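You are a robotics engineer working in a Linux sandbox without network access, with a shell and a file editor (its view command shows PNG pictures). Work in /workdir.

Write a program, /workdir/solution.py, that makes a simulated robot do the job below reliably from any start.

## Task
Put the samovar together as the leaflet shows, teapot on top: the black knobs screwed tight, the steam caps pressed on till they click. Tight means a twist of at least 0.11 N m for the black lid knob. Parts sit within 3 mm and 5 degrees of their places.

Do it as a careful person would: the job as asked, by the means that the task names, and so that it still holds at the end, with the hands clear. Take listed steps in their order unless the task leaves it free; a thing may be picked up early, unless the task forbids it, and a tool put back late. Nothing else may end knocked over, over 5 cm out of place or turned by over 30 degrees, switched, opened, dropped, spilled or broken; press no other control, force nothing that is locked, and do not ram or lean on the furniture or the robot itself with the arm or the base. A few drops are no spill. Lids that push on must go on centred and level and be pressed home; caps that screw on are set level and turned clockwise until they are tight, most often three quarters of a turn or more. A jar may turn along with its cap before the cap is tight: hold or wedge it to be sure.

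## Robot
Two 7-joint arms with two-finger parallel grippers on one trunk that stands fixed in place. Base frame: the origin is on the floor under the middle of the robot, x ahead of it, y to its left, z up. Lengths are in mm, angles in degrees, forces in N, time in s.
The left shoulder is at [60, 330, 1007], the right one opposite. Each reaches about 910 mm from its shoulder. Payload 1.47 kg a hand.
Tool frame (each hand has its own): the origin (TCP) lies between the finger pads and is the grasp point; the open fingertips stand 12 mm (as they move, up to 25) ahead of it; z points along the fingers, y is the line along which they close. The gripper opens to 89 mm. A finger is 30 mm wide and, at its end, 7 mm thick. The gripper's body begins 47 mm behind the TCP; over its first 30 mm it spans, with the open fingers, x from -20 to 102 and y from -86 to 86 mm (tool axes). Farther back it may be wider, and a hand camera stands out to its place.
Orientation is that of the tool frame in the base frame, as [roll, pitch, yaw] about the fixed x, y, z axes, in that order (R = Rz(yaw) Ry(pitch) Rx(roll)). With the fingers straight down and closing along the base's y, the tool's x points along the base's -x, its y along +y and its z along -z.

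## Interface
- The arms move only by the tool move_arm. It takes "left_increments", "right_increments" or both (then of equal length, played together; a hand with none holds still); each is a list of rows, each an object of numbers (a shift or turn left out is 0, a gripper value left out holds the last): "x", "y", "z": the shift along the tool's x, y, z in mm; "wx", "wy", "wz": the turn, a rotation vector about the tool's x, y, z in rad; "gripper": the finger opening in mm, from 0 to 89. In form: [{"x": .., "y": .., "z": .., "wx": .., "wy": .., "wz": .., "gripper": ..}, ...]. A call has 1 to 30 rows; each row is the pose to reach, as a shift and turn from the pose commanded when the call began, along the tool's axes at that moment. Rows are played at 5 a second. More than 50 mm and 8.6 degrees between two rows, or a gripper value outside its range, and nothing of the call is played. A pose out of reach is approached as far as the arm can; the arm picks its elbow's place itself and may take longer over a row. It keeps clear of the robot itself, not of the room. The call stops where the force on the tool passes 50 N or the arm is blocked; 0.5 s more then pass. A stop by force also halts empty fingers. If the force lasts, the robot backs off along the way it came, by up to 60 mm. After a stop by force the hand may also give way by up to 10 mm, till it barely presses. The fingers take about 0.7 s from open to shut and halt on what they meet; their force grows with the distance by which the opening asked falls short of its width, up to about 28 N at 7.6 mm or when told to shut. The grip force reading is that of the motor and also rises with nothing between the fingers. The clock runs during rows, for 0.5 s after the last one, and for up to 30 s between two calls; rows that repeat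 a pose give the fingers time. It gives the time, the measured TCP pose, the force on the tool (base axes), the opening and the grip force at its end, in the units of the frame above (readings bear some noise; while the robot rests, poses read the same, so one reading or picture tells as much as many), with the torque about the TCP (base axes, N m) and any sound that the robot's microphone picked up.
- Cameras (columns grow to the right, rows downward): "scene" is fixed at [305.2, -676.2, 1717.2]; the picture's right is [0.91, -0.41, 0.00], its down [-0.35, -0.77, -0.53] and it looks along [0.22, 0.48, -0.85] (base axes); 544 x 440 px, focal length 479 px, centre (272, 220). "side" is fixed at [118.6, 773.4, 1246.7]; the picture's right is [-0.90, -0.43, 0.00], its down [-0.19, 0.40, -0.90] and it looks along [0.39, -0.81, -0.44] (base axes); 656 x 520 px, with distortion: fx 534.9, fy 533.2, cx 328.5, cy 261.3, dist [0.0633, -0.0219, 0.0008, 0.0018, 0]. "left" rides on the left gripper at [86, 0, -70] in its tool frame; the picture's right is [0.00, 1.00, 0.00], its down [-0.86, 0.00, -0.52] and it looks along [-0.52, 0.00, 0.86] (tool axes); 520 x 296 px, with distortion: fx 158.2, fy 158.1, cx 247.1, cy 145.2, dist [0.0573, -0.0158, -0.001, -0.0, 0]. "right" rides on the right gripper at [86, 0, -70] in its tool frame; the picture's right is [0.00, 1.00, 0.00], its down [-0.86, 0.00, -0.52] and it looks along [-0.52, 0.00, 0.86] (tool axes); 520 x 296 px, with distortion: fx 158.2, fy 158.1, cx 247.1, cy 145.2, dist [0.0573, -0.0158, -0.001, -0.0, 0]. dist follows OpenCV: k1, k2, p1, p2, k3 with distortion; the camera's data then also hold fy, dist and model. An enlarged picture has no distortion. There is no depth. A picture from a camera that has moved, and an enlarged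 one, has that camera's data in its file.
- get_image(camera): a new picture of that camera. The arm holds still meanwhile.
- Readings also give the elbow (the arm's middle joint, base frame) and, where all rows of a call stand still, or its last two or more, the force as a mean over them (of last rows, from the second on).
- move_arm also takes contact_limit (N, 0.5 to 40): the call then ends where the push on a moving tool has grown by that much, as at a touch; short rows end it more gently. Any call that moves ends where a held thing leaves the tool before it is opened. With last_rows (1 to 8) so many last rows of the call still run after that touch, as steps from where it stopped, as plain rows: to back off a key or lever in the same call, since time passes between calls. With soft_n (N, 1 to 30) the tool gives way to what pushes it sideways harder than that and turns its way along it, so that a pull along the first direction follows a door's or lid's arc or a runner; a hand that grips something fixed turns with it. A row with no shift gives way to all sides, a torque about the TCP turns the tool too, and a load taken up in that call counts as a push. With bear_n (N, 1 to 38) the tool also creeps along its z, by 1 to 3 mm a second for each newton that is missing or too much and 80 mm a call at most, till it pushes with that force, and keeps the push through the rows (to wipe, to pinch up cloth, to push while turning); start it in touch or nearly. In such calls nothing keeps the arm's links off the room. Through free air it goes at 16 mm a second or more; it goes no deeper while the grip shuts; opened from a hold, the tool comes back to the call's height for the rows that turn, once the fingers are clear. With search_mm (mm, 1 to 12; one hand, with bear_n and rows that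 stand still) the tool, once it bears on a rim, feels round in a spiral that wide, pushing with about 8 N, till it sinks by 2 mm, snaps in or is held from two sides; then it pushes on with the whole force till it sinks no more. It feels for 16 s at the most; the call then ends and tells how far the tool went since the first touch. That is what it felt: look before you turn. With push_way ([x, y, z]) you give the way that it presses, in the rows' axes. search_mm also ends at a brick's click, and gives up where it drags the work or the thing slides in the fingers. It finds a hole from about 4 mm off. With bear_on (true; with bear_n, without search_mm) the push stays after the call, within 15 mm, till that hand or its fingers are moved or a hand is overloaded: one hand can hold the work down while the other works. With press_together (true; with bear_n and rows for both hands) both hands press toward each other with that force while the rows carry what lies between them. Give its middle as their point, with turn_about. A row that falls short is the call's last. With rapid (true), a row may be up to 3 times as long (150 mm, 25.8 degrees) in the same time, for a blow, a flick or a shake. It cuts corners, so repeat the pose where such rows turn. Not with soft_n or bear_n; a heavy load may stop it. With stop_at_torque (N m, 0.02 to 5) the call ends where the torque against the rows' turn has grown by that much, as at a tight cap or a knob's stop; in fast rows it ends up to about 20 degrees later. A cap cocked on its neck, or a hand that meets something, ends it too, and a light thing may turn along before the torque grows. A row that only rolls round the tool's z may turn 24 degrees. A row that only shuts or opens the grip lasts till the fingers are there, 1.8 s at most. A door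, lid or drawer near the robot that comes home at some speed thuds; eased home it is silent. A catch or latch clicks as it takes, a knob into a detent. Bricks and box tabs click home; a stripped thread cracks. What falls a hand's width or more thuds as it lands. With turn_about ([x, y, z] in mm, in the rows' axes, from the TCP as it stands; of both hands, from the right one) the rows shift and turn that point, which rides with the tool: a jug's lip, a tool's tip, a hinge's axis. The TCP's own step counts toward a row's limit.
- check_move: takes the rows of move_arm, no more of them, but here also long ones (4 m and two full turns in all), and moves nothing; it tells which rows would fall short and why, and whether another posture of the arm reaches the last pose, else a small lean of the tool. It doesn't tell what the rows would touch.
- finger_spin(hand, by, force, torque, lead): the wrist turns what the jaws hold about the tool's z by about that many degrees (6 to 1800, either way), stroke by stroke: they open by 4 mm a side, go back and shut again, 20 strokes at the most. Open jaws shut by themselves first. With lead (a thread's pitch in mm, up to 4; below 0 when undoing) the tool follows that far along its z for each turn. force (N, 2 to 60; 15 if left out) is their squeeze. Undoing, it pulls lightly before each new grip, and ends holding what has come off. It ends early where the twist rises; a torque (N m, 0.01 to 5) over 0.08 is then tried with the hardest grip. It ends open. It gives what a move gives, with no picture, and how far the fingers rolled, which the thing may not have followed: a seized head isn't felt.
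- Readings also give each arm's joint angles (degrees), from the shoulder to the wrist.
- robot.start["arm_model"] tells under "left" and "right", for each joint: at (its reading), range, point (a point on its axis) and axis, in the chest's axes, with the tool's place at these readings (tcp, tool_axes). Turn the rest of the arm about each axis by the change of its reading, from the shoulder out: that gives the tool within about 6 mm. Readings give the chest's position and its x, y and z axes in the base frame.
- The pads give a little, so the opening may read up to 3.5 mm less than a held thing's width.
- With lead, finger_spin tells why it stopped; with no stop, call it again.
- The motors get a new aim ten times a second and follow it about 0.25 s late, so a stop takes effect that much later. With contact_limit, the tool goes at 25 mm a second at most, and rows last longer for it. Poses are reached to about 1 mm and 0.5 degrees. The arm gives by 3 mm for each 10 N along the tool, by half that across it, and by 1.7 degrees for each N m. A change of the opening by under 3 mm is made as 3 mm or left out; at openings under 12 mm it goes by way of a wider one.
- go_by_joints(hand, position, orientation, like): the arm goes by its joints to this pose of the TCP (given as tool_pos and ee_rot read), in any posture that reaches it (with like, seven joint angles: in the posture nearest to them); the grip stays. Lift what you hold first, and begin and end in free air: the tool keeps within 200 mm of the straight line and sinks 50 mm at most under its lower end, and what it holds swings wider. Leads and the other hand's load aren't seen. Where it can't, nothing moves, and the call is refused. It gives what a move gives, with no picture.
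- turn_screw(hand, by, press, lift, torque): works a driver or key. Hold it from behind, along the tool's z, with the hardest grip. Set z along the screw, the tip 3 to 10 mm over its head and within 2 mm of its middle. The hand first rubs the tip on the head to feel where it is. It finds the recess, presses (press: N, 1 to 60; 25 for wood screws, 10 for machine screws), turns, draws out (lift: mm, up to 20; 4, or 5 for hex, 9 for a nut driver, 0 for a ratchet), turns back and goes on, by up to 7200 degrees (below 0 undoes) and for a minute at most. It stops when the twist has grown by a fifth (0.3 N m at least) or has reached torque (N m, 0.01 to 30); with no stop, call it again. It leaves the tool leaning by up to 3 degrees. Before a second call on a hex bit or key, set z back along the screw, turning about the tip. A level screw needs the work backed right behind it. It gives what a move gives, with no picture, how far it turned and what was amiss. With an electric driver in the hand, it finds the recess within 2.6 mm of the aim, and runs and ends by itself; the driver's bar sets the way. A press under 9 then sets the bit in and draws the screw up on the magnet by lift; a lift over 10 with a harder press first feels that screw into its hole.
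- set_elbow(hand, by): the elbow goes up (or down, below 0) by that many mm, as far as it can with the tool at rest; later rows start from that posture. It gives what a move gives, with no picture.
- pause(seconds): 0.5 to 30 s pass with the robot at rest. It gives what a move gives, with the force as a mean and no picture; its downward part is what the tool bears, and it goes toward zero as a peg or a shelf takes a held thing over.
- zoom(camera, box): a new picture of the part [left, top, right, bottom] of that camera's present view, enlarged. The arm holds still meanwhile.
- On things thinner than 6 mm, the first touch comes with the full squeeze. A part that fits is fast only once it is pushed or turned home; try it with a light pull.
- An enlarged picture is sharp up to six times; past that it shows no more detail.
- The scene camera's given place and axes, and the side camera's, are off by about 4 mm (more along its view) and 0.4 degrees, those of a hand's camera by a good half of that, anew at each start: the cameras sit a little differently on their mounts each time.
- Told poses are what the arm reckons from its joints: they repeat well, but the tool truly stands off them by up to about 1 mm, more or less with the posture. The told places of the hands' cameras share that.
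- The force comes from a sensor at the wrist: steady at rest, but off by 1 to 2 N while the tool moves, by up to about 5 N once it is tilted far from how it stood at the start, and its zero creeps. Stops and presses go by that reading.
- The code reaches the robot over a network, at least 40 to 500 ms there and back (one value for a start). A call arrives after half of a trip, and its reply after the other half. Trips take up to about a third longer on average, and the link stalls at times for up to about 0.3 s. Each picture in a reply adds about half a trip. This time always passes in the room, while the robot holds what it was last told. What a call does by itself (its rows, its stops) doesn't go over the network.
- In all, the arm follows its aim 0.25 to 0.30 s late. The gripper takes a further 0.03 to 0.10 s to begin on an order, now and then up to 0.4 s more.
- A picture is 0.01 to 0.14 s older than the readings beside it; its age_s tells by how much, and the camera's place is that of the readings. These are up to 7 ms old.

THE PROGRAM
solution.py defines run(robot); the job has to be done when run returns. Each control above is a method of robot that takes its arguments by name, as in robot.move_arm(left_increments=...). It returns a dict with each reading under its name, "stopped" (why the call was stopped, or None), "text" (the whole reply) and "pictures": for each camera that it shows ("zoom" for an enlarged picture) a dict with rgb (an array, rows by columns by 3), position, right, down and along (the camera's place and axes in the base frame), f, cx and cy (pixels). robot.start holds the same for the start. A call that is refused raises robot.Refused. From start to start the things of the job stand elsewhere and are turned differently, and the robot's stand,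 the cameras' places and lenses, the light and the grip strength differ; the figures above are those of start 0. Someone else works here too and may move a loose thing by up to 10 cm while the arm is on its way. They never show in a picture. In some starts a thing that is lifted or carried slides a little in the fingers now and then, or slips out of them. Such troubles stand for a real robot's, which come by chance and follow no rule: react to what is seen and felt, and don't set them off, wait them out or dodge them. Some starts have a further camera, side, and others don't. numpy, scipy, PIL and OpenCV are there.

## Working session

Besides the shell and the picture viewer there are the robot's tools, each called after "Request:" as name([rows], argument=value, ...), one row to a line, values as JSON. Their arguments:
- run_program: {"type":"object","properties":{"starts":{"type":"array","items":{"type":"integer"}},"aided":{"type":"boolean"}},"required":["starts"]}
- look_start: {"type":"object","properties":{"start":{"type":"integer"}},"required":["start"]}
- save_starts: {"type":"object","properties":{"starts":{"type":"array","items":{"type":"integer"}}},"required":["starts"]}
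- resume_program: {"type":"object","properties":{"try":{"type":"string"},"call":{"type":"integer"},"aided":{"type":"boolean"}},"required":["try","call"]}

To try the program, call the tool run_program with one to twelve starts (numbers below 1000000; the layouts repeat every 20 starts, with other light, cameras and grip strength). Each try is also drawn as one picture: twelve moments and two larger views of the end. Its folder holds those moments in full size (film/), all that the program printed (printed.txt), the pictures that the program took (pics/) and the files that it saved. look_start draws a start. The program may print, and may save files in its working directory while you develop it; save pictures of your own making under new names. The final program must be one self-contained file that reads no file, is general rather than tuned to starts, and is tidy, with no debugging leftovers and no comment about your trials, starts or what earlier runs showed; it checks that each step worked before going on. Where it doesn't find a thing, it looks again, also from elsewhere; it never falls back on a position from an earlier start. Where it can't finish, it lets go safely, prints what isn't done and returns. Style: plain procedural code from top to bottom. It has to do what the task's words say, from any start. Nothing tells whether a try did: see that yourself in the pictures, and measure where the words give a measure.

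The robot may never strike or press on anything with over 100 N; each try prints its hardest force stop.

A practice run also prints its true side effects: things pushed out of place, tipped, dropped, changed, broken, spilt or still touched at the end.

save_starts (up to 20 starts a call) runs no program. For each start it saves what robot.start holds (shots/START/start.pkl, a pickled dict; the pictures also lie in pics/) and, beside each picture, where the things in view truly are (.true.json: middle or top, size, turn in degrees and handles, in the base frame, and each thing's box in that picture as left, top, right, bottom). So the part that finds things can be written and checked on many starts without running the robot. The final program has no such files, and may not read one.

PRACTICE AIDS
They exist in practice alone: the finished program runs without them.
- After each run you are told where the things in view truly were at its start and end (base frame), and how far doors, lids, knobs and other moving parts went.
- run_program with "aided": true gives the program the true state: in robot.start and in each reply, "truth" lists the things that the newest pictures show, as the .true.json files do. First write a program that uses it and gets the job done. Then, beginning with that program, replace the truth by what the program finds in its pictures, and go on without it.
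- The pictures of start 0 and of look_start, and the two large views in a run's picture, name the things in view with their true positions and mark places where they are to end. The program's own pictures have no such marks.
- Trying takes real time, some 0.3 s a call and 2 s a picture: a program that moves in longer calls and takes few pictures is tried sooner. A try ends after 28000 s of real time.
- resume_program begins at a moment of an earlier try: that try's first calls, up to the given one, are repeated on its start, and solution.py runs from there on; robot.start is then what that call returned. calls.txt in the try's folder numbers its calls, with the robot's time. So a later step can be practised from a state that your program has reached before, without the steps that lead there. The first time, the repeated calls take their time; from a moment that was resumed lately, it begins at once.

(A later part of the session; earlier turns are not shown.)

```bash
cd /workdir && cat dev/d_arm.py dev/e_look.py dev/f_plan.py
```

```text
# ---------------------------------------------------------------- the arms

HANDS = ("left", "right")
UP = np.array([0.0, 0.0, 1.0])
UPPER_ARM, FOREARM, WRIST_OFFSET, HAND_LENGTH = 297.7, 351.2, 76.0, 247.0
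SHORTEST, LONGEST = 215.0, 638.0
WIDEST = 89.0

cell = SimpleNamespace()


class Trouble(Exception):
    """A step did not go as planned."""


def downward(azimuth, tilt=0.0):
    """The fingers down, the camera toward the azimuth; a positive tilt raises the camera."""
    return turn(z=azimuth) @ turn(x=180) @ turn(y=tilt)


def raised(pose, height):
    return shift(z=height) @ pose


def fingertip(opening):
    return float(np.interp(opening, [0, 15, 30, 50, 70, 89], [24.5, 25.6, 25.2, 23.0, 18.8, 12.4]))


def note(reply):
    for hand, arm in cell.arms.items():
        arm.pose = shift(*reply[hand + "_tool_pos"])
        arm.pose[:3, :3] = Rotation.from_euler("xyz", reply[hand + "_ee_rot"], degrees=True).as_matrix()
        arm.opening = reply[hand + "_opening"]
        arm.force = np.array(reply.get(hand + "_mean force", reply[hand + "_contact_force"]), float)
        arm.torque = np.array(reply[hand + "_torque"], float)
    return reply


def between(start, end, stride=40.0, angle=7.5):
    step = difference(start, end)
    count = max(1, int(np.ceil(max(length(step[:3]) / stride, length(step[3:]) / angle))))
    return [moved(start, step * (index + 1) / count) for index in range(count)]


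def play(arm, corners, stride=40.0, opening=None, **options):
    """Send the tool straight from pose to pose, until something stops it. Gives the last reply."""
    poses = [pose for start, end in zip([arm.aim] + corners, corners) for pose in between(start, end, stride)]
    for first in range(0, len(poses), 20):
        rows = []
        for pose in poses[first:first + 20]:
            step = difference(np.eye(4), inverse(arm.aim) @ pose)
            rows.append(dict(zip(("x", "y", "z", "wx", "wy", "wz"), np.r_[step[:3], np.radians(step[3:])].tolist())))
            if opening is not None:
                rows[-1]["gripper"] = float(opening)
        reply = note(cell.robot.move_arm(**{arm.hand + "_increments": rows}, **options))
        miss = difference(pose, arm.pose)
        on_course = not reply["stopped"] and "bear_n" not in options and abs(miss).max() < 1.2
        arm.aim = moved(pose, 0.4 * miss) if on_course else arm.pose
        if reply["stopped"]:
            break
    return reply


def glide(arm, *corners, **options):
    """A move through free air."""
    reply = play(arm, [*corners, corners[-1]], **options)
    if not reply["stopped"] and 1.5 < abs(difference(corners[-1], arm.pose)).max() < 15:
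        reply = play(arm, [corners[-1]] * 2)
    if reply["stopped"] or abs(difference(corners[-1], arm.pose)).max() > 4:
        raise Trouble(f"the {arm.hand} hand did not arrive: {reply['stopped'] or 'it fell short'}")


def fingers(arm, opening):
    rows = [{"gripper": float(min(opening, WIDEST))}] * 2
    return note(cell.robot.move_arm(**{arm.hand + "_increments": rows}))


# ---------------------------------------------------------------- reach and room

def posture(arm, pose):
    """The wrist's distance from the shoulder, its roll and bend, and places along the wrist and forearm."""
    axis = pose[:3, 2]
    flange = pose[:3, 3] - HAND_LENGTH * axis
    side = flange - arm.shoulder - ((flange - arm.shoulder) @ axis) * axis
    side /= length(side)
    wrist = flange - WRIST_OFFSET * side
    span = length(wrist - arm.shoulder)
    way = (wrist - arm.shoulder) / span
    rise = (UP - way[2] * way) / length(UP - way[2] * way)
    along = (UPPER_ARM ** 2 - FOREARM ** 2 + span ** 2) / (2 * span)
    elbow = arm.shoulder + along * way + np.sqrt(max(UPPER_ARM ** 2 - along ** 2, 0)) * rise
    roll = np.degrees(np.arccos(np.clip(side @ pose[:3, 0], -1, 1)))
    bend = np.degrees(np.arctan2((wrist - elbow) @ side, (wrist - elbow) @ axis))
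    return span, roll, bend, np.vstack([flange, np.linspace(wrist, elbow, 8)])


def strain(arm, pose):
    """What a pose costs the arm: nothing in the middle of its range, endless outside it."""
    span, roll, bend, _ = posture(arm, pose)
    if not SHORTEST <= span <= LONGEST or roll > 163 or bend < 5 or pose[0, 3] < 170:
        return np.inf
    return max(span - 570, 0) / 12 + max(290 - span, 0) / 12 + max(roll - 130, 0) / 6 + max(35 - bend, 0) / 5


def hand_boxes(opening):
    """The gripper in the tool frame, as boxes (x, y and z from and to) and how far each is rounded out."""
    tip, half = fingertip(opening), opening / 2
    finger = [(-15, 15, half, half + 7, tip - 40, tip, 0),
              (-8, 8, half + 7, half + 12, tip - 40, tip - 9, 0),
              (-18, 18, half + 2, half + 24, tip - 56, tip - 38, 0),
              (-8, 8, 12, min(88, half + 54), -92, tip - 52, 0)]
    body = [(-24, 24, -56, 56, -80, -47, 0), (-38, 38, -45, 45, -155, -80, 0), (-57, -30, -20, 20, -120, -80, 0),
            (38, 85, -20, 20, -130, -90, 0), (93, 93, -12, 12, -85, -85, 20), (0, 0, 0, 0, -255, -190, 45)]
    return np.array(finger + [(a, b, -d, -c, *rest) for a, b, c, d, *rest in finger] + body, float)


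def box_gap(pose, boxes, balls):
    """How far the boxes at a pose are from the nearest of the balls (x, y, z, radius), up to 30 mm."""
    low, high, rounding = boxes[:, 0:6:2], boxes[:, 1:6:2], boxes[:, 6]
    local = (balls[:, :3] - pose[:3, 3]) @ pose[:3, :3]
    near = ((local > low.min(0) - 50) & (local < high.max(0) + 50)).all(1)
    beyond = np.maximum(low - local[near, None], local[near, None] - high)
    gaps = np.linalg.norm(beyond.clip(0), axis=2) + beyond.max(2).clip(None, 0) - rounding - balls[near, 3:]
    return gaps.min(initial=30.0)


def table_gap(pose, boxes):
    heights = np.minimum(boxes[:, 0:6:2] * pose[2, :3], boxes[:, 1:6:2] * pose[2, :3]).sum(1) - boxes[:, 6]
    return pose[2, 3] + heights.min() - cell.table


def part_box(name):
    return np.r_[np.column_stack([CLOUDS[name].min(0), CLOUDS[name].max(0)]).ravel(), 0][None]


def balls_of(name, pose, radius=0.0):
    return np.column_stack([place(pose, CLOUDS[name]), np.full(len(CLOUDS[name]), radius)])


def others(*without):
    return [thing for thing in cell.things if thing.pose is not None and all(thing is not each for each in without)]


def scenery(*without):
    """Small balls all over what stands about; larger ones where its place is known less well."""
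    balls = [balls_of(thing.name, thing.pose, 0 if thing.fitted else 6) for thing in others(*without)]
    return np.vstack(balls + [np.zeros((1, 4))])


def arm_gap(arm, pose, opening, balls):
    joints = posture(arm, pose)[3]
    tall = balls[balls[:, 2] > joints[:, 2].min() - 100]
    forearm = np.linalg.norm(tall[:, None, :3] - joints, axis=2).min(initial=200) - 62
    return min(box_gap(pose, hand_boxes(opening), balls), forearm)


def free_gap(arm, pose, opening, balls):
    """How far the arm and its load are from the table and the balls."""
    gaps = [arm_gap(arm, pose, opening, balls), table_gap(pose, hand_boxes(opening))]
    if arm.load:
        box = part_box(arm.load.name)
        gaps += [box_gap(pose @ arm.hold, box, balls), table_gap(pose @ arm.hold, box)]
    return min(gaps)


# ---------------------------------------------------------------- travelling

def to_polar(arm, pose):
    """Distance and heading from the shoulder, height, and the tool's spin and lean as seen from there."""
    offset = pose[:3, 3] - arm.shoulder
    local = turn(z=-bearing(offset)) @ pose @ turn(x=180)
    swing = np.cross(UP, local[:3, 2])
    swing *= lean(local) / max(length(swing), 1e-9)
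    return np.r_[length(offset[:2]), bearing(offset), pose[2, 3], bearing((turn(*-swing) @ local)[:3, 0]), swing[:2]]


def from_polar(arm, values):
    """The pose for such values, drawn in or pushed out to where the arm reaches."""
    distance, heading, height, spin = values[:4]
    for _ in range(6):
        pose = (shift(*arm.shoulder[:2], height) @ turn(z=heading) @ shift(x=distance) @ turn(*values[4:])
                @ downward(spin))
        span = posture(arm, pose)[0]
        if SHORTEST <= span <= LONGEST:
            break
        distance += np.clip(span, SHORTEST + 2, LONGEST - 2) - span
    return pose


def routes(arm, goal):
    """Ways to a goal round the shoulder: the low ones first, then higher ones and ones nearer the robot."""
    ends = to_polar(arm, arm.pose), to_polar(arm, goal)
    lowest = min(end[2] for end in ends)
    for height in [lowest] + [level for level in cell.table + np.arange(110, 520, 45) if level > lowest + 15]:
        for distance in (np.inf, 480, 340):
            over = [np.r_[end[:2], max(end[2], height), end[3:]] for end in ends]
            near = [np.r_[min(end[0], distance), end[1:]] for end in over]
            corners = [ends[0], over[0], near[0], near[1], over[1], ends[1]]
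            poses = []
            for start, end in zip(corners, corners[1:]):
                step = end - start
                far = length([step[0], np.radians(step[1]) * max(start[0], end[0]), step[2]])
                count = int(np.ceil(max(far / 32, length([step[1] + step[3], *step[4:]]) / 7) - 0.01))
                poses += [from_polar(arm, start + step * (index + 1) / count) for index in range(count)]
            yield poses[:-1] + [goal]


def travel(arm, goal, opening=None):
    """Bring the tool to a pose on a way that keeps clear of everything; the other arm makes room first."""
    for other in cell.arms.values():
        if other is not arm and cell.working is other:
            park(other)
    cell.working = arm
    balls, wide = scenery(arm.load), max(arm.opening, opening or 0)
    wanted = min(25, *(free_gap(arm, end, wide, balls) - 1 for end in (arm.pose, goal)))
    best, best_gap = None, min(wanted, 8) - 3
    for poses in routes(arm, goal):
        gap = wanted
        for pose in poses[:-1]:
            gap = min(gap, free_gap(arm, pose, wide, balls)) if posture(arm, pose)[0] < LONGEST + 3 else -np.inf
            if gap <= best_gap:
                break
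        if gap > best_gap:
            best, best_gap = poses, gap
        if gap == wanted:
            break
    if best is None:
        raise Trouble(f"there is no free way for the {arm.hand} hand")
    glide(arm, *best, opening=opening)


def park(arm):
    side = np.sign(arm.shoulder[1])
    travel(arm, shift(arm.shoulder[0] + 190, arm.shoulder[1] + side * 190, cell.table + 360) @ downward(side * 130))
    cell.working = None


# ---------------------------------------------------------------- looking

def camera_pose(picture):
    pose = shift(*picture["position"])
    pose[:3, :3] = np.column_stack([picture["right"], picture["down"], picture["along"]])
    pose[:3, :3] = Rotation.from_matrix(pose[:3, :3]).as_matrix()
    return pose


def look_at(arm, points, margin=12.0):
    """An enlarged picture from a hand's camera that takes in the points."""
    whole = dict(arm.lens, camera=arm.pose @ arm.mount)
    pixels, depth = project(whole, points)
    size = np.array(whole["rgb"].shape[1::-1], float)
    border = margin * whole["f"] / max(np.median(depth), 50)
    low, high = (pixels.min(0) - border).clip(0, size), (pixels.max(0) + border).clip(0, size)
    half = size / 2 * np.clip(((high - low) / size).max(), 1 / 6, 0.9)
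    middle = ((low + high) / 2).clip(half, size - half)
    box = [int(round(edge)) for edge in (*(middle - half), *(middle + half))]
    return dict(cell.robot.zoom(camera=arm.hand, box=box)["pictures"]["zoom"], camera=whole["camera"])


def screens(arm, *without):
    """What may stand between a hand's camera and the things that it looks at."""
    result = [block("grey", box[0:2], box[2:4], box[4:6], arm.pose) for box in hand_boxes(arm.opening)[:9]]
    for thing in others(*without):
        result += posed(SHAPES[thing.name], arm.pose @ arm.hold if thing is arm.load else thing.pose)
    return result


def viewpoint(point, azimuth, slant, distance, tilt=0.0):
    """The tool pose whose camera sees a point from an azimuth, slanted off the vertical."""
    eye = shift(*point) @ turn(z=azimuth) @ turn(y=slant) @ shift(z=distance)
    return shift(*eye[:3, 3]) @ downward(azimuth, tilt) @ shift(-86, 0, 70)


def calibrate(arm):
    """Look at the boiler from all sides to learn how the hand's camera sits, and where the boiler is."""
    boiler, views, balls = cell.boiler, [], scenery()
    middle = place(boiler.pose, [0, 0, 165])
    heading = bearing(middle - arm.shoulder)
    for spin, slant, distance, tilt in ((-145, 50, 230, -30), (-100, 5, 200, 30), (-50, 35, 230, -20), (0, 0, 200, 35),
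                                        (45, 10, 290, 0), (95, 45, 230, -25), (140, 0, 200, 25)):
        poses = [viewpoint(middle, heading + spin, slant - lack, distance, tilt * scale + lack)
                 for scale in (1, 0.6, 0.2) for lack in (0, 12, -12)]
        poses = [pose for pose in poses if strain(arm, pose) < np.inf and free_gap(arm, pose, WIDEST, balls) > 20]
        if poses:
            travel(arm, poses[0], WIDEST)
            views.append(look_at(arm, place(boiler.pose, CLOUDS["boiler"][CLOUDS["boiler"][:, 2] > 60]), 5))
    correction, pose, share = fit_mount(views, boiler.pose)
    if len(views) < 4 or share < 0.4:
        raise Trouble(f"the {arm.hand} camera did not get a good look at the boiler")
    arm.mount, boiler.pose, cell.table = arm.mount @ correction, pose, pose[2, 3]


# ---------------------------------------------------------------- choosing a hand and a grip

ROUND = 24
TILTS = (0, 8, -8, 16, -16, 24, -24, 32, -32, 40)


def pinch(contact, width, depth, azimuths=(0,), tilts=TILTS):
    """Where the pads take a part, how far apart, how much lower they reach, and how the hand may stand."""
    return SimpleNamespace(**locals())


def part(title, symmetry, *pinches):
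    """symmetry: the part looks the same after 1 / symmetry of a turn."""
    return SimpleNamespace(**locals())


PARTS = {
    "plug": part("tap plug", 2, pinch((0, 0, 47), 35.4, 12, (90,))),
    "pan": part("ash pan", 1, pinch((53, 0, 9.5), 17, 7, (180,), (62,)),
                pinch((-8, 0, 11), 50, 7.5, (0, 180), (0, 12, -12, 24))),
    "tube": part("fire tube", ROUND, pinch((0, 0, 132), 44, 18)),
    "basket": part("charcoal basket", ROUND, pinch((0, 0, 108), 42.6, 4.5)),
    "lid": part("samovar lid", 2, pinch((0, 0, 23), 52, 9, range(0, 180, 15))),
    "knob": part("lid knob", ROUND, pinch((0, 0, 19), 23, 10)),
    "cap": part("steam cap", ROUND, pinch((0, 0, 8), 16, 5.5)),
    "crown": part("teapot crown", ROUND, pinch((0, 0, 49), 85, 12)),
    "teapot": part("teapot", 1, pinch((0, 0, 59), 55, 5, range(0, 360, 15))),
    "strainer": part("tea strainer", ROUND, pinch((0, 0, 40), 53, 4.5)),
    "teapot lid": part("teapot lid", ROUND, pinch((0, 0, 22), 16, 7.5)),
}


def alike(name, pose):
    """The poses in which a part looks as it does at this one."""
    count = PARTS[name].symmetry
    return [pose @ turn(z=index * 360 / count) for index in range(count)]


def make_grip(name, spot, azimuth, tilt):
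    """The tool's pose in a part's frame, at the part and drawn back to look at it."""
    sine, cosine = abs(np.sin(np.radians(tilt))), np.cos(np.radians(tilt))
    inward = min(15, spot.depth / max(2 * sine, 1e-6))
    overlap = (spot.depth - inward * sine) / cosine
    pose = (shift(*spot.contact) @ downward(azimuth, tilt)
            @ shift(np.sign(tilt) * (15 - inward), 0, overlap - fingertip(spot.width)))
    near = backed(pose, spot.depth + 14)
    over = raised(near, max(HEIGHTS[name] + 22 - place(near, [0, 0, fingertip(spot.width)])[2], 0))
    return SimpleNamespace(pose=pose, near=near, over=over, contact=np.array(spot.contact, float), width=spot.width,
                           wide=min(spot.width + 16, WIDEST), slack=min(spot.width + 7, WIDEST))


def grips(name):
    """The ways to hold a part that keep the rest of the hand off it, each with its cost."""
    for spot in PARTS[name].pinches:
        for tilt in spot.tilts:
            for azimuth in spot.azimuths:
                grip = make_grip(name, spot, azimuth, tilt)
                if all(box_gap(grip.pose, hand_boxes(spot.width + slack), balls_of(name, np.eye(4))) > gap
                       for slack, gap in ((6, 1.5), (16, 3))):
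                    yield abs(tilt) / 5, grip


def backed(pose, distance):
    return pose @ shift(z=-distance)


def drawn_out(goal, pose, distance):
    return shift(*(goal.way * distance)) @ pose


def crowding(arm, poses, opening, balls):
    """What it costs to have the hand so near to other things."""
    if min(table_gap(pose, hand_boxes(opening)) for pose in poses) < 1:
        return np.inf
    gap = 14
    for pose in poses:
        gap = min(gap, arm_gap(arm, pose, opening, balls))
        if gap < 1:
            return np.inf
    return (14 - gap) ** 2 / 8


def cheapest(options, further, patience=5):
    """Of (cost, item) pairs the best one, once further(item) -> (cost, result) is added."""
    best = np.inf, None
    for cost, item in sorted(options, key=lambda option: option[0]):
        if cost >= best[0] or patience == 0:
            break
        more, result = further(item)
        patience -= more < np.inf
        if cost + more < best[0]:
            best = cost + more, result
    return best


def start_stations(pose, grip):
    return [pose @ grip.pose, pose @ grip.near, pose @ grip.over, raised(pose @ grip.pose, 30)]


def end_stations(goal, pose, grip):
    way_in = [drawn_out(goal, pose, distance) @ grip.pose for distance in np.linspace(0, goal.entry + 15, 3)]
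    return way_in + [pose @ grip.near, backed(pose @ grip.near, 25)]


def best_start(arm, name, standing, grip, balls):
    """The cheapest way to take a thing with a grip: its cost, and the thing's pose as the grip sees it."""
    options = [(max(strain(arm, tool) for tool in start_stations(pose, grip)), pose)
               for pose in alike(name, standing)]
    return cheapest(options, lambda pose: (crowding(arm, start_stations(pose, grip), grip.wide, balls), pose))


def best_end(arm, name, goal, grip, balls):
    """The cheapest way to bring a part to a goal with a grip: its cost, and the part's pose there."""
    def cost(pose):
        astray = 0 if goal.side is None else abs(wrap(bearing((pose @ grip.pose)[:3, 0]) - goal.side))
        return max(strain(arm, tool) for tool in end_stations(goal, pose, grip)) + (astray / 12) ** 2

    def room(pose):
        if box_gap(drawn_out(goal, pose, goal.entry + 15), part_box(name), balls) < 5:
            return np.inf, pose
        return crowding(arm, end_stations(goal, pose, grip), grip.slack, balls), pose

    return cheapest([(cost(pose), pose) for pose in alike(name, goal.pose)], room)


def ways_home(name, goal, balls):
    """The hands and grips that can bring a part to a goal, each with its cost and the part's pose there."""
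    ways = []
    for cost, grip in grips(name):
        for arm in cell.arms.values():
            more, end = best_end(arm, name, goal, grip, balls)
            if end is not None:
                ways.append((cost + more, SimpleNamespace(arm=arm, grip=grip, goal=goal, end=end)))
    return ways


def best_move(thing, pose, ways, balls):
    """The best of those ways for a thing that stands at a pose, or None."""
    def rate(way):
        cost, start = best_start(way.arm, thing.name, pose, way.grip, balls)
        return cost, SimpleNamespace(thing=thing, start=start, **vars(way))

    return cheapest(ways, rate)[1]


def spot_goal(pose):
    return SimpleNamespace(pose=pose, entry=0, way=UP, side=None, mouth=None)


def free_spots(thing, facing, near, balls):
    """Poses on the table, turned like facing, with room round them; those next to a point come first."""
    low = balls[balls[:, 2] < cell.table + HEIGHTS[thing.name] + 60]
    taken = cKDTree(low[:, :2])
    grid = np.stack(np.meshgrid(np.arange(-300, 301, 20), np.arange(-400, 401, 20)), -1).reshape(-1, 2)
    tried = []
    for spot in near[:2] + grid[np.argsort(np.linalg.norm(grid, axis=1))]:
        pose = shift(*spot, cell.table) @ turn(z=bearing(facing[:3, 0]))
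        foot = place(pose, CLOUDS[thing.name][::7])[:, :2]
        if (all(length(spot - other) > 25 for other in tried) and cell.top.find_simplex(spot) >= 0
                and taken.query(foot)[0].min() > 24 and taken.query(spot)[0] > 30 and len(tried) < 40):
            tried.append(spot)
            yield pose


def moves_home(thing, goal, balls):
    """The move that takes a thing to its goal, or two with a stop on the table between them, or none."""
    ways = ways_home(thing.name, goal, balls)
    direct = best_move(thing, thing.pose, ways, balls)
    if direct or not ways:
        return [direct] if direct else []
    for spot in free_spots(thing, goal.pose, drawn_out(goal, goal.pose, goal.entry + 30)[:3, 3], balls):
        second = best_move(thing, spot, ways, balls)
        first = second and best_move(thing, thing.pose, ways_home(thing.name, spot_goal(spot), balls), balls)
        if first:
            return [first, second]
    return []


def room_left(moves, balls):
    """How far the balls are from the hands and their loads at the ends of such moves."""
    gaps = []
    for move in moves:
        tools = start_stations(move.start, move.grip) + end_stations(move.goal, move.end, move.grip)
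        gaps += [arm_gap(move.arm, tool, move.grip.wide, balls) for tool in tools]
        gaps += [box_gap(tool @ inverse(move.grip.pose), part_box(move.thing.name), balls) for tool in tools[4:7]]
    return min(gaps)


def next_move(thing, goal):
    """What to move now so that a thing gets to its goal: itself, or another part that is in the way."""
    moves = moves_home(thing, goal, scenery(thing))
    if moves:
        return moves[0]
    loose = [other for other in others(thing) if other.name in PARTS and not other.fitted]
    moves = moves_home(thing, goal, scenery(thing, *loose))
    for other in loose if moves else []:
        if room_left(moves, balls_of(other.name, other.pose, 6)) < 6:
            balls = scenery(other)
            for spot in free_spots(other, other.pose, other.pose[:3, 3], balls):
                if room_left(moves, balls_of(other.name, spot)) > 22:
                    aside = best_move(other, other.pose, ways_home(other.name, spot_goal(spot), balls), balls)
                    if aside:
                        return aside
    raise Trouble("no hand can bring it to its place")
```

```bash
cd /workdir && cat dev/h_work.py dev/y_job.py dev/hooks.py dev/tools.py test/m1.py test/m2.py test/plan.py
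```

```text
# ---------------------------------------------------------------- taking and putting

def locate(arm, thing):
    """Look closely at a thing on the table and correct its pose. Tells whether it was there."""
    view = look_at(arm, place(thing.pose, CLOUDS[thing.name]), 16)
    spin = 0 if PARTS[thing.name].symmetry == ROUND else 4
    pose, share = fit(view, SHAPES[thing.name], thing.pose, (6, 6, 0.3, 0, 0, spin), screens(arm, thing), search=14)
    if share > 0.4:
        thing.pose = pose
    return share > 0.4


def pick_up(thing, plan):
    arm, grip = plan.arm, plan.grip
    thing.pose = plan.start
    travel(arm, thing.pose @ grip.over, grip.wide)
    if not locate(arm, thing):
        raise Trouble("it is not where it was")
    glide(arm, thing.pose @ grip.over, thing.pose @ grip.near)
    if play(arm, [thing.pose @ grip.pose] * 2, contact_limit=3)["stopped"]:
        raise Trouble("the fingers met something")
    fingers(arm, 0)
    if not -5 < arm.opening - grip.width < 2:
        raise Trouble("the fingers did not close on it")
    arm.load, arm.grip, arm.hold = thing, grip, inverse(arm.pose) @ thing.pose
    arm.hold[1, 3] -= place(arm.hold, grip.contact)[1]
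    glide(arm, raised(arm.aim, 30))


def check_hold(arm):
    """See how the load sits between the fingers."""
    name, pose = arm.load.name, arm.pose @ arm.hold
    view = look_at(arm, place(pose, CLOUDS[name]), 8)
    about = arm.pose @ shift(*place(arm.hold, arm.grip.contact))
    pose, share = fit(view, SHAPES[name], pose, (1.5, 0.5, 1.5, 0.7, 4, 2), screens(arm, arm.load), 6, about)
    if share < 0.35:
        raise Trouble("it is not in the fingers as it should be")
    arm.hold = inverse(arm.pose) @ pose


def sight(arm, mouth):
    """How far the samovar is seen to stand from where it was thought to be, round a point on it."""
    built = [thing for thing in cell.things if thing.fitted]
    solids = [item for thing in built for item in posed(SHAPES[thing.name], shift(*-mouth) @ thing.pose)]
    view = look_at(arm, mouth + 30 * np.vstack([np.eye(3), -np.eye(3)]), 4)
    pose, share = fit(view, solids, shift(*mouth), (2, 2, 0.6, 0, 0, 0), screens(arm, *built), search=5)
    if share < 0.35:
        raise Trouble("the samovar is not where it was")
    return pose[:3, 3] - mouth


def shortfall(arm, goal, pose):
    """How far the load still is from home."""
    return ((arm.pose @ arm.hold)[:3, 3] - pose[:3, 3]) @ goal.way


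def let_go(arm):
    arm.load.pose, grip = arm.pose @ arm.hold, arm.grip
    fingers(arm, grip.slack)
    arm.load = None
    glide(arm, backed(arm.aim, length(grip.near[:3, 3] - grip.pose[:3, 3]) + 25))


def bring(arm, goal, pose):
    """Carry the load to just short of its seat and line it up there. Gives the seat as it was seen."""
    travel(arm, drawn_out(goal, pose, goal.entry + 15) @ inverse(arm.hold))
    check_hold(arm)
    pose = shift(*sight(arm, goal.mouth)) @ pose
    glide(arm, drawn_out(goal, pose, goal.entry + 8) @ inverse(arm.hold),
          drawn_out(goal, pose, goal.entry + 3) @ inverse(arm.hold))
    return pose


def slide_home(arm, goal, pose):
    play(arm, [drawn_out(goal, pose, -6) @ inverse(arm.hold)], 8, contact_limit=4)
    return shortfall(arm, goal, pose)


def set_down(arm, pose):
    travel(arm, raised(pose, 22) @ inverse(arm.hold))
    check_hold(arm)
    glide(arm, raised(pose, 8) @ inverse(arm.hold))
    play(arm, [raised(pose, -5) @ inverse(arm.hold)], 5, contact_limit=2)
    thing = arm.load
    let_go(arm)
    thing.pose = shift(*thing.pose[:2, 3], cell.table) @ turn(z=bearing(thing.pose[:3, 0]))


# ---------------------------------------------------------------- the job

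def step(name, host, seat, entry, mouth, side=None, way=UP):
    """A part and what it sits on; in that host's frame its seat, how far it slides to get there, where it
    first meets the host, the side for the camera, and the way back out."""
    return SimpleNamespace(**locals())


LEAFLET = [
    step("plug", "boiler", TAP_AT @ shift(z=76) @ turn(z=90), 24, place(TAP_AT, [0, 0, 99]), side=180),
    step("pan", "boiler", shift(0, -33.5, 12.5) @ turn(z=-90), 85, (0, -52, 22), way=(0, -1, 0)),
    step("tube", "boiler", shift(z=68), 107, (0, 0, 140)),
    step("basket", "tube", shift(z=43), 102, (0, 0, 145)),
    step("lid", "boiler", shift(z=169), 47, (0, 0, 205)),
    *[step("knob", "lid", stud @ shift(z=10), 11.5, place(stud, [0, 0, 18]), bearing(stud[:2, 3])) for stud in STUDS],
    *[step("cap", "lid", vent @ shift(z=10), 10, place(vent, [0, 0, 18]), bearing(vent[:2, 3])) for vent in VENTS],
    step("crown", "lid", shift(z=30), 24, (0, 0, 45)),
    step("teapot", "crown", shift(z=36) @ turn(z=90), 14, (0, 0, 45)),
    step("strainer", "teapot", shift(z=29), 34, (0, 0, 60)),
    step("teapot lid", "strainer", shift(z=38), 6, (0, 0, 40)),
]


def goal_of(task):
    host = next(thing for thing in cell.things if thing.name == task.host).pose
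    side = None if task.side is None else task.side + bearing(host[:3, 0])
    return SimpleNamespace(pose=host @ task.seat, entry=task.entry, mouth=place(host, task.mouth), side=side,
                           way=host[:3, :3] @ task.way)


def set_up(robot):
    start = robot.start
    cell.robot, cell.things, cell.working, cell.table = robot, [], None, 740.0
    cell.arms = {hand: SimpleNamespace(hand=hand, load=None, hold=None) for hand in HANDS}
    note(start)
    for hand, arm in cell.arms.items():
        arm.shoulder = np.array(start["chest position"]) + start["arm_model"][hand]["point"][0]
        arm.aim, arm.lens = arm.pose, start["pictures"][hand]
        arm.mount = inverse(arm.pose) @ camera_pose(arm.lens)

# ---- development hooks
import os
DEV=SimpleNamespace(n=0,calls=0,views=[],truth=[],label='')
STD={'stopped','text','pictures','truth','time_s','chest position','chest axes'}
class Proxy:
    def __init__(s,r): s.r=r; s.start=r.start; s.Refused=r.Refused
    def __getattr__(s,name):
        f=getattr(s.r,name)
        def g(**kw):
            r=f(**kw); DEV.calls+=1; DEV.last=r
            if r.get('truth') is not None and name in('zoom','get_image'): DEV.truth=r['truth']
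            if 'left_tool_pos' in r:
                h='left' if 'left_increments' in kw or kw.get('hand')=='left' else 'right' if 'right_increments' in kw or kw.get('hand')=='right' else (cell.working.hand if cell.working else 'left')
                rows=kw.get(h+'_increments',[]); opt={k:v for k,v in kw.items() if 'incr' not in k}
                extra={k:v for k,v in r.items() if k not in STD and not k.startswith(('left_','right_','left j','right j','stopped in'))}
                if opt or r['stopped'] or extra or (rows and 'x' not in rows[0]) or os.environ.get('ALL'):
                    print(f"    #{DEV.calls} t{r['time_s']:.0f} {name} {h} n{len(rows)} {opt} p{r[h+'_tool_pos']} F{r.get(h+'_mean force',r[h+'_contact_force'])} T{r[h+'_torque']} o{r[h+'_opening']} g{r[h+'_grip_force']}",(r['stopped'] or '').split('; the commanded')[0].replace('the force on the tool changed by as much as was asked','touch')[:200],extra or '')
            return r
        return g
_fit=fit
def fit(view,solids,pose,freedom,screens=(),search=0.0,about=None):
    p,share=_fit(view,solids,pose,freedom,screens,search,about)
    who=sys._getframe(1).f_code.co_name
    if who not in('fit_mount','<listcomp>') and not getattr(DEV,'quiet',0):
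        DEV.n+=1; d=difference(pose,p)
        print(f"  fit{DEV.n} #{DEV.calls} {who} {DEV.label} share {share:.2f} d{d} -> {desc(p)}")
        overlay(view,[(solids,p,screens)],1,f"{DEV.n} {who} {DEV.label} {share:.2f}").save(f'fit{DEV.n:03d}.jpg',quality=88)
        DEV.views.append((DEV.n,who,DEV.label,{k:v for k,v in view.items() if k not in('slopes','edge maps')},pose,p,cell.working.pose if cell.working else None))
    return p,share
def save_state(tag):
    st={k:v for k,v in vars(cell).items() if k!='robot'}
    pickle.dump((st,DEV.calls),open(f'state_{tag}.pkl','wb')); print(f'  == state {tag} at call {DEV.calls}')
def load_state(robot,path):
    st,DEV.calls=pickle.load(open(path,'rb')); vars(cell).update(st); cell.robot=robot; note(robot.start)
def show_truth(*names):
    for t in DEV.truth:
        if NAMES[t['name']] in names: print('     truth',NAMES[t['name']],t['centre'],'yaw',t['yaw'],'tilt',t['tilt'],t['foot_top_z'])
def all_truth(robot):
    return list(robot.start['truth'])

_fm=fit_mount
def fit_mount(views,boiler,screens=()):
    m,p,s=_fm(views,boiler,screens); print('  fit_mount',len(views),'views share %.2f'%s,difference(np.eye(4),m),desc(p))
    DEV.views.append((0,'mount','',[{k:v for k,v in view.items() if k not in('slopes','edge maps')} for view in views],m,p,None))
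    return m,p,s
def truth_refind(thing):
    cell.robot.get_image(camera=cell.working.hand)
    c=[truth_pose(t) for t in DEV.truth if NAMES[t['name']]==thing.name]
    thing.pose=min(c,key=lambda p:length(p[:3,3]-thing.pose[:3,3])); print('  refound',desc(thing.pose))
import pickle, glob, json, time, sys
from PIL import Image, ImageDraw
np.set_printoptions(precision=2, suppress=True, linewidth=170)
def as_view(c):
    v=dict(c); T=np.eye(4); T[:3,:3]=np.column_stack([c['right'],c['down'],c['along']]); T[:3,3]=c['position']; v['camera']=T; return v
def overlay(view,items,scale=2,label='',gamma=.7):
    im=(255*(view['rgb']/255.)**gamma).astype(np.uint8)
    I=Image.fromarray(im).resize((int(im.shape[1]*scale),int(im.shape[0]*scale)),Image.BICUBIC); D=ImageDraw.Draw(I)
    for it in items:
        solids,pose=it[:2]; scr=it[2] if len(it)>2 else ()
        pts,px,n=edges_in_view(view,solids,pose,scr)
        if not len(pts): continue
        o,w=match_edges(view,px,n,2.5)
        for p,oo,ww in zip((px+.5)*scale,o,w):
            D.ellipse([p[0]-.8,p[1]-.8,p[0]+.8,p[1]+.8],fill=(0,255,0) if abs(oo)<1.3 and ww>.5 else (255,0,0))
    D.text((3,2),label,fill=(255,255,0))
    return I
def sheet(ims,out='/workdir/pics/m.png',W=2000):
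    x=y=h=0; pos=[]
    for i in ims:
        if x+i.width>W: x=0;y+=h;h=0
        pos.append((x,y)); x+=i.width+2; h=max(h,i.height+2)
    M=Image.new('RGB',(min(W,max(p[0]+i.width for p,i in zip(pos,ims))),y+h))
    for i,p in zip(ims,pos): M.paste(i,p)
    M.save(out)
NAMES={'ash pan':'pan','samovar tap plug':'plug','copper fire tube':'tube','charcoal basket':'basket','brass samovar lid':'lid','brass teapot crown':'crown','green teapot':'teapot','tea strainer':'strainer','green teapot lid':'teapot lid','black lid knob':'knob','copper steam cap':'cap','brass samovar boiler':'boiler','samovar leaflet':'leaflet'}
def rzmap(views,poses,solids,rr,zz,ppm=8,screens=()):
    """edge response of circles (r, z), over the views"""
    r=np.arange(rr[0],rr[1],1/ppm*2); z=np.arange(zz[1],zz[0],-1/ppm*2)
    R,Z=np.meshgrid(r,z); tot=np.zeros(R.shape); cnt=np.zeros(R.shape)
    for v,T in zip(views,poses):
        for a in np.linspace(0,2*np.pi,40,endpoint=False):
            P=np.stack([R*np.cos(a),R*np.sin(a),Z],-1); px=project(v,place(T,P))[0]
            w=project(v,place(T,P+[-np.sin(a)*.2,np.cos(a)*.2,0]))[0]-px; n=w[...,::-1]*[1,-1]/np.linalg.norm(w,axis=-1,keepdims=True)
            s=edge_strength(v,px,n); ok=in_picture(v,px,2)
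            tot+=ok*s/(s+12); cnt+=ok
    M=tot/np.maximum(cnt,cnt.max()*.5)
    pk=(M==ndimage.maximum_filter(M,7))&(M>M.max()*.45)
    peaks=sorted([(round(M[i,j],2),round(R[i,j],2),round(Z[i,j],2)) for i,j in zip(*np.nonzero(pk))],reverse=True)[:12]
    im=cv2.applyColorMap((255*M/M.max()).astype(np.uint8),cv2.COLORMAP_INFERNO)[...,::-1]
    I=Image.fromarray(cv2.resize(im,None,fx=2,fy=2)); D=ImageDraw.Draw(I,'RGBA')
    for a in range(int(rr[0])//10*10,int(rr[1]),10): x=(a-rr[0])*ppm; D.line([x,0,x,I.height],fill=(255,255,255,40)); D.text((x+1,I.height-12),str(a))
    for a in range(int(zz[0])//10*10,int(zz[1]),10): y=(zz[1]-a)*ppm; D.line([0,y,I.width,y],fill=(255,255,255,40)); D.text((1,y),str(a))
    for s in solids:
        if s['depth'] is None and np.allclose(s['at'][:2,3],0) and s['at'][2,2]>.99:
            D.polygon([((a-rr[0])*ppm+1,(zz[1]-b)*ppm+1) for a,b in s['outline']],outline=(0,255,255,160))
    return I,[tuple(map(float,p)) for p in peaks]
YAW0={'lid':270,'teapot':180,'boiler':90}
def truth_pose(t):
    k=NAMES[t['name']]; yaw=t['yaw']+YAW0.get(k,0)
    if k=='boiler': return shift(t['centre'][0],t['centre'][1],t['foot_top_z'][0])@turn(z=yaw)@shift(36.7)
    if k=='leaflet': return shift(t['centre'][0]-96.5,t['centre'][1],t['foot_top_z'][0])
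    return shift(t['centre'][0],t['centre'][1],t['foot_top_z'][0])@turn(z=yaw)
def shot_truth(s):
    T={}
    for f in sorted(glob.glob(f'/workdir/shots/{s}/pics/*.true.json')):
        for t in json.load(open(f))['things']: T[(t['name'],tuple(t['centre']))]=t
    return list(T.values())
def things_from(truths):
    cell.things=[SimpleNamespace(name=NAMES[t['name']],pose=truth_pose(t),fitted='boiler' in t['name']) for t in truths]
    cell.boiler=[t for t in cell.things if t.name=='boiler'][0]
    if not any(t.name=='leaflet' for t in cell.things): cell.things.append(SimpleNamespace(name='leaflet',pose=cell.boiler.pose@shift(100,-290),fitted=False))
    cell.things.append(SimpleNamespace(name='ring',pose=cell.boiler.pose@shift(-187,-120),fitted=False))
    cell.top=Delaunay([t.pose[:2,3] for t in cell.things])
def desc(T): return '[%.1f %.1f %.1f | az %.1f lean %.1f]'%(*T[:3,3],bearing(T[:3,0]),min(lean(T),180-lean(T)))
import traceback
def run(robot):
    robot=Proxy(robot); set_up(robot); things_from(all_truth(robot)); print([t.name for t in cell.things])
    try:
        cell.working=cell.arms['left']
        for h in ('right','left'):
            m=cell.arms[h].mount; calibrate(cell.arms[h]); print('calibrated',h,difference(m,cell.arms[h].mount),desc(cell.boiler.pose))
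        save_state('cal')
        for i,task in enumerate(LEAFLET[:5]):
            thing=[t for t in cell.things if t.name==task.name and not t.fitted][0]; goal=goal_of(task)
            while 1:
                plan=next_move(thing,goal); DEV.label=plan.thing.name
                arm=plan.arm; print('STEP',plan.thing.name,arm.hand,desc(plan.start@plan.grip.pose),desc(plan.end@plan.grip.pose))
                try: pick_up(plan.thing,plan); show_truth(task.name)
                except Trouble as e:
                    if 'where it was' not in str(e): raise
                    truth_refind(plan.thing); continue
                check_hold(arm)
                if plan.goal is goal: break
                set_down(arm,plan.end)
            pose=bring(arm,goal,plan.end)
            short=slide_home(arm,goal,pose); print('  short',short,desc(arm.pose@arm.hold),'goal',desc(pose))
            check_hold(arm); show_truth(task.name)
            let_go(arm); thing.fitted=True
            v=look_at(arm,place(thing.pose,CLOUDS[thing.name])); show_truth(task.name,'boiler')
            p,s=fit(v,SHAPES[thing.name],thing.pose,(2,2,2,1,1,2),screens(arm,thing),5)
            print('  in boiler frame',desc(inverse(cell.boiler.pose)@p))
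            thing.pose=shift(*thing.pose[:3,3]-goal.pose[:3,3])@goal.pose
            save_state(i)
    except Exception: traceback.print_exc(file=sys.stdout)
    pickle.dump(DEV.views,open('views.pkl','wb'))
import traceback
def run(robot):
    robot=Proxy(robot); set_up(robot); things_from(all_truth(robot)); out=[]
    def shot(arm,name,pose,pts,spin,slant,dist,absolute=False):
        mid=(pts.min(0)+pts.max(0))/2; balls=scenery(); az=spin+(0 if absolute else bearing(mid-arm.shoulder))
        for extra in (0,25,60):
            for daz in (0,15,-15):
                for t in (0,-10,10,-20,20):
                    T=viewpoint(mid,az+daz,slant,dist+extra,31-slant*0.8+t)
                    if strain(arm,T)<np.inf and free_gap(arm,T,WIDEST,balls)>14:
                        eye=(T@arm.mount)[:3,3]; scr=[s for th in cell.things if th.name!=name for s in posed(SHAPES[th.name],th.pose)]+[block("grey",b[0:2],b[2:4],b[4:6],T) for b in hand_boxes(89)[:9]]
                        if hidden(scr,pts[::max(1,len(pts)//40)],eye).mean()>.05: continue
                        try: travel(arm,T,WIDEST)
                        except Trouble as e: print(e); continue
                        v=look_at(arm,pts,4); out.append((name,pose,v,arm.pose,arm.mount)); return
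        print('no view',name,spin,slant)
    try:
        cell.working=cell.arms['left']
        for h in ('right','left'):
            arm=cell.arms[h]; calibrate(arm); seen=set(); B=cell.boiler.pose
            for th in cell.things:
                if th.name not in PARTS or th.name in seen or (th.pose[1,3]>B[1,3])!=(h=='left'): continue
                seen.add(th.name); pts=place(th.pose,CLOUDS[th.name]); d=max(115,np.ptp(pts,axis=0).max()*1.35)
                for spin,slant in ((-150,45),(-110,70),(-70,25),(-30,60),(10,5),(50,45),(90,72),(140,30)): shot(arm,th.name,th.pose,pts,spin,slant,d)
            box=lambda c,r: place(B,np.array(c)+np.array(r)*np.vstack([np.eye(3),-np.eye(3)]))
            for az,sl in ((150,20),(210,50),(120,70),(240,75),(200,10)): shot(arm,'boiler',B,box((-112,0,85),32),az,sl,130,True)
            for az,sl in ((0,5),(90,15),(200,18),(290,15)): shot(arm,'boiler',B,box((0,0,110),30),az,sl,190,True)
            if h=='right':
                for az,sl in ((270,75),(270,50),(245,65),(295,65),(225,75),(180,75)): shot(arm,'boiler',B,box((0,-52,22),(56,10,20)),az,sl,160,True)
    except Exception: traceback.print_exc(file=sys.stdout)
    pickle.dump((out,DEV.views),open('views.pkl','wb')); print(len(out))
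import os
exec(open('dev/load.py').read())
for s in map(int,sys.argv[1:]):
    set_up(SimpleNamespace(start=pickle.load(open(f'shots/{s}/start.pkl','rb'))))
    things_from(shot_truth(s)); out=[]; t0=time.time()
    for task in LEAFLET[:int(os.environ.get("N",13))]:
        c=[t for t in cell.things if t.name==task.name and not t.fitted]
        goal=goal_of(task)
        if c:
            th=c[0]
            for k in range(6):
                try: p=next_move(th,goal)
                except Trouble: out.append(task.name+':NONE'); break
                out.append(f"{p.thing.name}:{p.arm.hand[0]}{np.degrees(np.arcsin(p.grip.pose[2,0])):.0f}"+('' if p.goal is goal else '->%d,%d'%tuple(p.end[:2,3]-cell.boiler.pose[:2,3])))
                p.thing.pose=p.end
                if p.goal is goal: break
        else: th=SimpleNamespace(name=task.name); cell.things.append(th); out.append(task.name+':unseen')
        th.pose=goal.pose; th.fitted=True
    print(s,cell.boiler.pose[:2,3],' '.join(out),'%.0fs'%(time.time()-t0),flush=True)
```

```bash
cd /workdir && cat test/refine.py test/data.py test/see2.py dev/load.py; ls runs pics | cut -c1-200 | head -120
```

```text
exec(open('test/data.py').read())
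import re
T={
'plug':'''[lathe("brass", [(0, 0), ({a=5.3}, 0), ({r=7}, {b=2}), ({r}, {c=24}), ({R=11}, {c}), ({R}, {d=26.7}), ({e=5}, {f=29}), (0, {f})]),
 prism("black", [(-{g=5}, {h=28}), ({g}, {h}), ({i=16.8}, {j=39}), ({k=17.7}, {l=50}), ({m=9}, {n=57.5}), (-{m}, {n}), (-{k}, {l}), (-{i}, {j})], -{t=4.8}, {t}, UPRIGHT_XZ)]''',
'pan':'''[block("black", (-{a=63}, {b=18.5}), (-{w=25}, {w}), (0, {f=2})),
 block("black", (-{a}, {b}), (-{w}, -{v=23}), ({f}, {h=18})), block("black", (-{a}, {b}), ({v}, {w}), ({f}, {h})),
 block("black", (-{a}, -{c=61}), (-{v}, {v}), ({f}, {h})),
 block("brass", ({b}, {d=21.5}), (-{p=29.6}, {p}), (0, {ph=19})),
 *rods("brass", [({d}, 0, {z=9.5}), ({k=43}, 0, {z})], {r=3.6}),
 lathe("black", [(0, {k}), ({k1=5}, {k}), ({R=8.5}, {k2=47}), ({R}, {k3=60}), ({k4=5.5}, {e=64}), (0, {e})], shift(z={z}) @ ALONG_X)]''',
'tube':'[lathe("copper", [({a=20.4}, 0), ({b=22}, 0), ({b}, {h=145}), ({a}, {h})])]',
'basket':'[lathe("black", [(0, 0), ({a=17}, 0), ({b=18.5}, {c=2}), ({b}, {d=102}), ({R=21.3}, {d}), ({R}, {h=112}), ({r=16.7}, {h}), ({r}, 3), (0, 3)])]',
'lid':'''[lathe("brass", [(57, 0), ({a=59.5}, 0), ({a}, {b=6}), ({R=66}, {b}), ({R}, {c=8.5}), (48, 10.5), ({d=26.7}, {e=11.5}), ({f=26}, {h=30}), ({g=22.3}, {h}), ({g}, {i=9}), (57, 6)]),
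 *[lathe("steel", [(0, 10), ({s=3}, 10), ({s}, {s1=20}), ({s2=2}, {s3=21.5}), (0, {s3})], shift(0,k*{S=48})) for k in (1,-1)],
 *[lathe("brass", [(0, 10), ({v=4}, 10), ({v}, {v1=18}), ({v2=2.8}, {v3=20}), (0, {v3})], shift(k*{V=48})) for k in (1,-1)]]''',
'knob':'[lathe("black", [(0, 0), ({a=7}, 0), ({a}, {b=11}), ({R=11.5}, {c=14}), ({R}, {d=24}), ({e=8}, {h=27}), (0, {h})])]',
'cap':'[lathe("copper", [(0, 0), ({R=8}, 0), ({R}, {a=11.5}), ({b=3.5}, {h=14.7}), (0, {h})])]',
'crown':'[lathe("brass", [({a=22.3}, 0), ({b=25.5}, 0), ({b}, {c=27}), ({d=35}, {e=33}), ({R=42.5}, {h=50}), ({f=39}, {h}), ({g=30.7}, {i=41}), ({j=30.6}, {k=36.2}), ({a}, {k})])]',
'teapot':'''[lathe("green", [(0, 0), ({a=29}, 0), ({a}, {b=6}), ({c=38.5}, {d=17}), ({R=41.5}, {e=30}), ({f=38.5}, {g=43}), ({n=27.5}, {i=53.5}), ({n}, {h=63}), ({m=25}, {h}), (24.5, 50), (36, 42), (39, 30), (26, 5), (0, 5)]),
 *rods("green", [(38, 0, {s0=24}), ({s1=54}, 0, {s2=30}), ({s3=61}, 0, {s4=47}), ({s5=70}, 0, {s6=60})], {sr=4.5}),
 *rods("green", [(-31, 0, {h0=50}), (-{h1=52}, 0, {h2=55}), (-{h3=63}, 0, {h4=46}), (-{h5=59}, 0, {h6=31}), (-40, 0, {h7=21})], {hr=4})]''',
'strainer':'[lathe("steel", [(0, 0), ({a=20}, 0), ({b=23}, {c=4}), ({b}, {d=34}), ({R=26.5}, {d}), ({R}, {h=44}), ({r=22}, {h}), ({q=21.5}, {s=4}), (0, 2)])]',
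'teapot lid':'''[lathe("green", [(0, 0), ({a=20}, 0), ({b=20.5}, {c=6}), ({R=26.5}, {c}), ({R}, {d=8}), ({e=18}, {f=11}), ({g=5.5}, {i=13}), (0, {i})]),
 lathe("black", [(0, {i}), ({g}, {i}), ({r=8}, {j=17}), ({r}, {k=26}), ({l=5}, {h=29.5}), (0, {h})])]''',
}
exec(open('test/templates.py').read())
def all_edges(solids,eye,spacing):
    P,W,L=[],[],[]
    for item in solids:
        own=place(inverse(item["at"]),eye)
        for spots,way,out in lathe_edges(item,own,spacing) if item['depth'] is None else prism_edges(item,spacing):
            out=out/np.linalg.norm(out,axis=-1,keepdims=True); way=way/np.linalg.norm(way,axis=-1,keepdims=True)
            P.append(place(item["at"],spots)); L.append(place(item["at"],spots+.4*out)); W.append(np.broadcast_to(way,spots.shape)@item["at"][:3,:3].T)
    return np.vstack(P),np.vstack(W),np.vstack(L)
def refine(name,sets,reaches=(5,4,3,3,2.5,2.5),prior=1.0):
    tpl=T[name]; d=dict((k,float(v)) for k,v in re.findall(r'\{(\w+)=([\d.]+)\}',tpl)); keys=list(d); x0=np.array([d[k] for k in keys]); x=x0.copy()
    text=lambda x,f='%r': re.sub(r'\{(\w+)(=[\d.]+)?\}',lambda m:f%float(x[keys.index(m[1])]),tpl)
    build=lambda x: eval(text(x))
    views=[(i,v) for i,(p,vs) in enumerate(sets) for v in vs]; poses=[p.copy() for p,_ in sets]; K=len(keys); I=len(sets)
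    slack=np.zeros((len(views),3)); inst=np.zeros((I,4)); yaw=name in('pan','plug','teapot','lid','boiler')
    sig=np.r_[[prior]*K,[1,1,.25,1 if yaw else 1e-4]*I,[.35]*3*len(views)]
    pose_of=lambda j: moved(poses[views[j][0]],np.r_[inst[views[j][0],:3]+slack[j],0,0,inst[views[j][0],3]])
    for j,(i,v) in enumerate(views): slack[j]=(fit(v,build(x),poses[i],(.7,.7,.5,0,0,0),v['screens'],1.5)[0]-poses[i])[:3,3]
    for reach in reaches:
        S=build(x); Sp=[build(x+np.eye(K)[k]*1e-4) for k in range(K)]; A=[];O=[];Wt=[]
        for j,(i,v) in enumerate(views):
            Tp=pose_of(j); eye=place(inverse(Tp),v['camera'][:3,3]); sp=5.03*length(eye-[0,0,HEIGHTS[name]/2])/v['f']
            P,W,L=all_edges(S,eye,sp); px,dep=project(v,place(Tp,P)); way=project(v,place(Tp,P+.2*W))[0]-px; sz=np.linalg.norm(way,axis=1)
            keep=in_picture(v,px,3)&(sz>.04*v['f']/dep); keep[keep]=~hidden(S+posed(v['screens'],inverse(Tp)),L[keep],eye)
            n=(way[:,::-1]*[1,-1])[keep]/sz[keep,None]; o,w=match_edges(v,px[keep],n,reach); a=np.zeros((keep.sum(),len(sig)))
            for k in range(K):
                Q=all_edges(Sp[k],eye,sp)[0]
                if len(Q)==len(P): a[:,k]=(((project(v,place(Tp,Q[keep]))[0]-px[keep])*n).sum(1)*1e4).clip(-40,40)
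            for k,e in enumerate(np.eye(6)[[0,1,2,5]]):
                g=((project(v,place(moved(Tp,e*.01),P[keep]))[0]-px[keep])*n).sum(1)*100; a[:,K+4*i+k]=g
                if k<3: a[:,K+4*I+3*j+k]=g
            A.append(a);O.append(o);Wt.append(w)
        A=np.vstack(A)*sig;O=np.concatenate(O);Wt=np.concatenate(Wt); cur=np.r_[x-x0,inst.ravel(),slack.ravel()]/sig; st=np.zeros(len(sig))
        for _ in range(8):
            tr=Wt/(1+((O-A@st)/(.35*reach))**2)**2/6
            H=A.T@(A*tr[:,None])+np.eye(len(sig)); st=np.linalg.solve(H,A.T@(O*tr)-cur)
        share=(Wt*(abs(O-A@st)<1.3)).mean(); sd=np.sqrt(np.diag(np.linalg.inv(H)))*sig
        st=st*sig; x=x+st[:K]; inst+=st[K:K+4*I].reshape(I,4); slack+=st[K+4*I:].reshape(-1,3)
    print(name,'views',len(views),'share %.2f'%share,'slack rms',slack.std(0),'inst',inst.round(1).tolist()); print('  ',' '.join('%s=%.2f%s'%(k,a,'?' if s>.25 else '') for k,a,s in zip(keys,x,sd)),flush=True)
    S=build(x); return [(v,S,pose_of(j)) for j,(i,v) in enumerate(views)],text(x.round(1),'%g')
if __name__=='__main__':
    SS=load_sets()
    for name in sys.argv[1:]:
        res,txt=refine(name,SS[name]); pickle.dump((txt,[(S,p) for v,S,p in res]),open(f'pics/ref_{name}.pkl','wb'))
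exec(open('dev/load.py').read())
def load_sets(runs=('010','011')):
    sets={}
    for r in runs:
        out,dv=pickle.load(open(glob.glob(f'runs/{r}_*/views.pkl')[0],'rb'))
        for name,pose,v,tool,mount in out:
            v['screens']=[block("grey",b[0:2],b[2:4],b[4:6],tool) for b in hand_boxes(89)[:9]]; v['tool']=tool
            sets.setdefault(name,{}).setdefault((r,tuple(pose[:3,3].round(1))),(pose,[]))[1].append(v)
    return {k:list(v.values()) for k,v in sets.items()}
def crop(I,view,pts,scale,m=14):
    px=(project(view,pts)[0]+.5)*scale; lo=(px.min(0)-m).clip(0); hi=np.minimum(px.max(0)+m,I.size)
    return I.crop((*lo.astype(int),*hi.astype(int)))
exec(open('test/data.py').read())
SS=load_sets(); ims=[]
for arg in sys.argv[1:]:
    name,lo,hi,n,sc=(arg.split(':')+['0','.6','3','1.3'][arg.count(':'):]); txt,res=pickle.load(open(f'pics/ref_{name}.pkl','rb')); k=0
    for v,(S,p) in zip([v for _,vs in SS[name] for v in vs],res):
        e=v['camera'][:3,3]-p[:3,3]-[0,0,HEIGHTS[name]/2]
        if float(lo)<=e[2]/length(e)<=float(hi) and k<int(n):
            k+=1; ims.append(crop(overlay(v,[(S,p,v['screens'])],float(sc)),v,place(p,CLOUDS[name]),float(sc)).rotate(180))
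sheet(ims)
import glob as _g
for _f in sorted(_g.glob('/workdir/dev/[a-y]_*.py'))+['/workdir/dev/tools.py']:
    exec(compile(open(_f).read(),_f,'exec'),globals())
pics:
leafraw.png
m.png
m2.png
mounts.pkl
over0.png
over1.png
ref_basket.pkl
ref_cap.pkl
ref_crown.pkl
ref_knob.pkl
ref_lid.pkl
ref_pan.pkl
ref_plug.pkl
ref_strainer.pkl
ref_teapot lid.pkl
ref_teapot.pkl
ref_tube.pkl

runs:
002_start0
003_start5
004_start3
005_start3
006_start1
006_start18
007_start2
008_start4
009_start4
010_start3
011_start12
```

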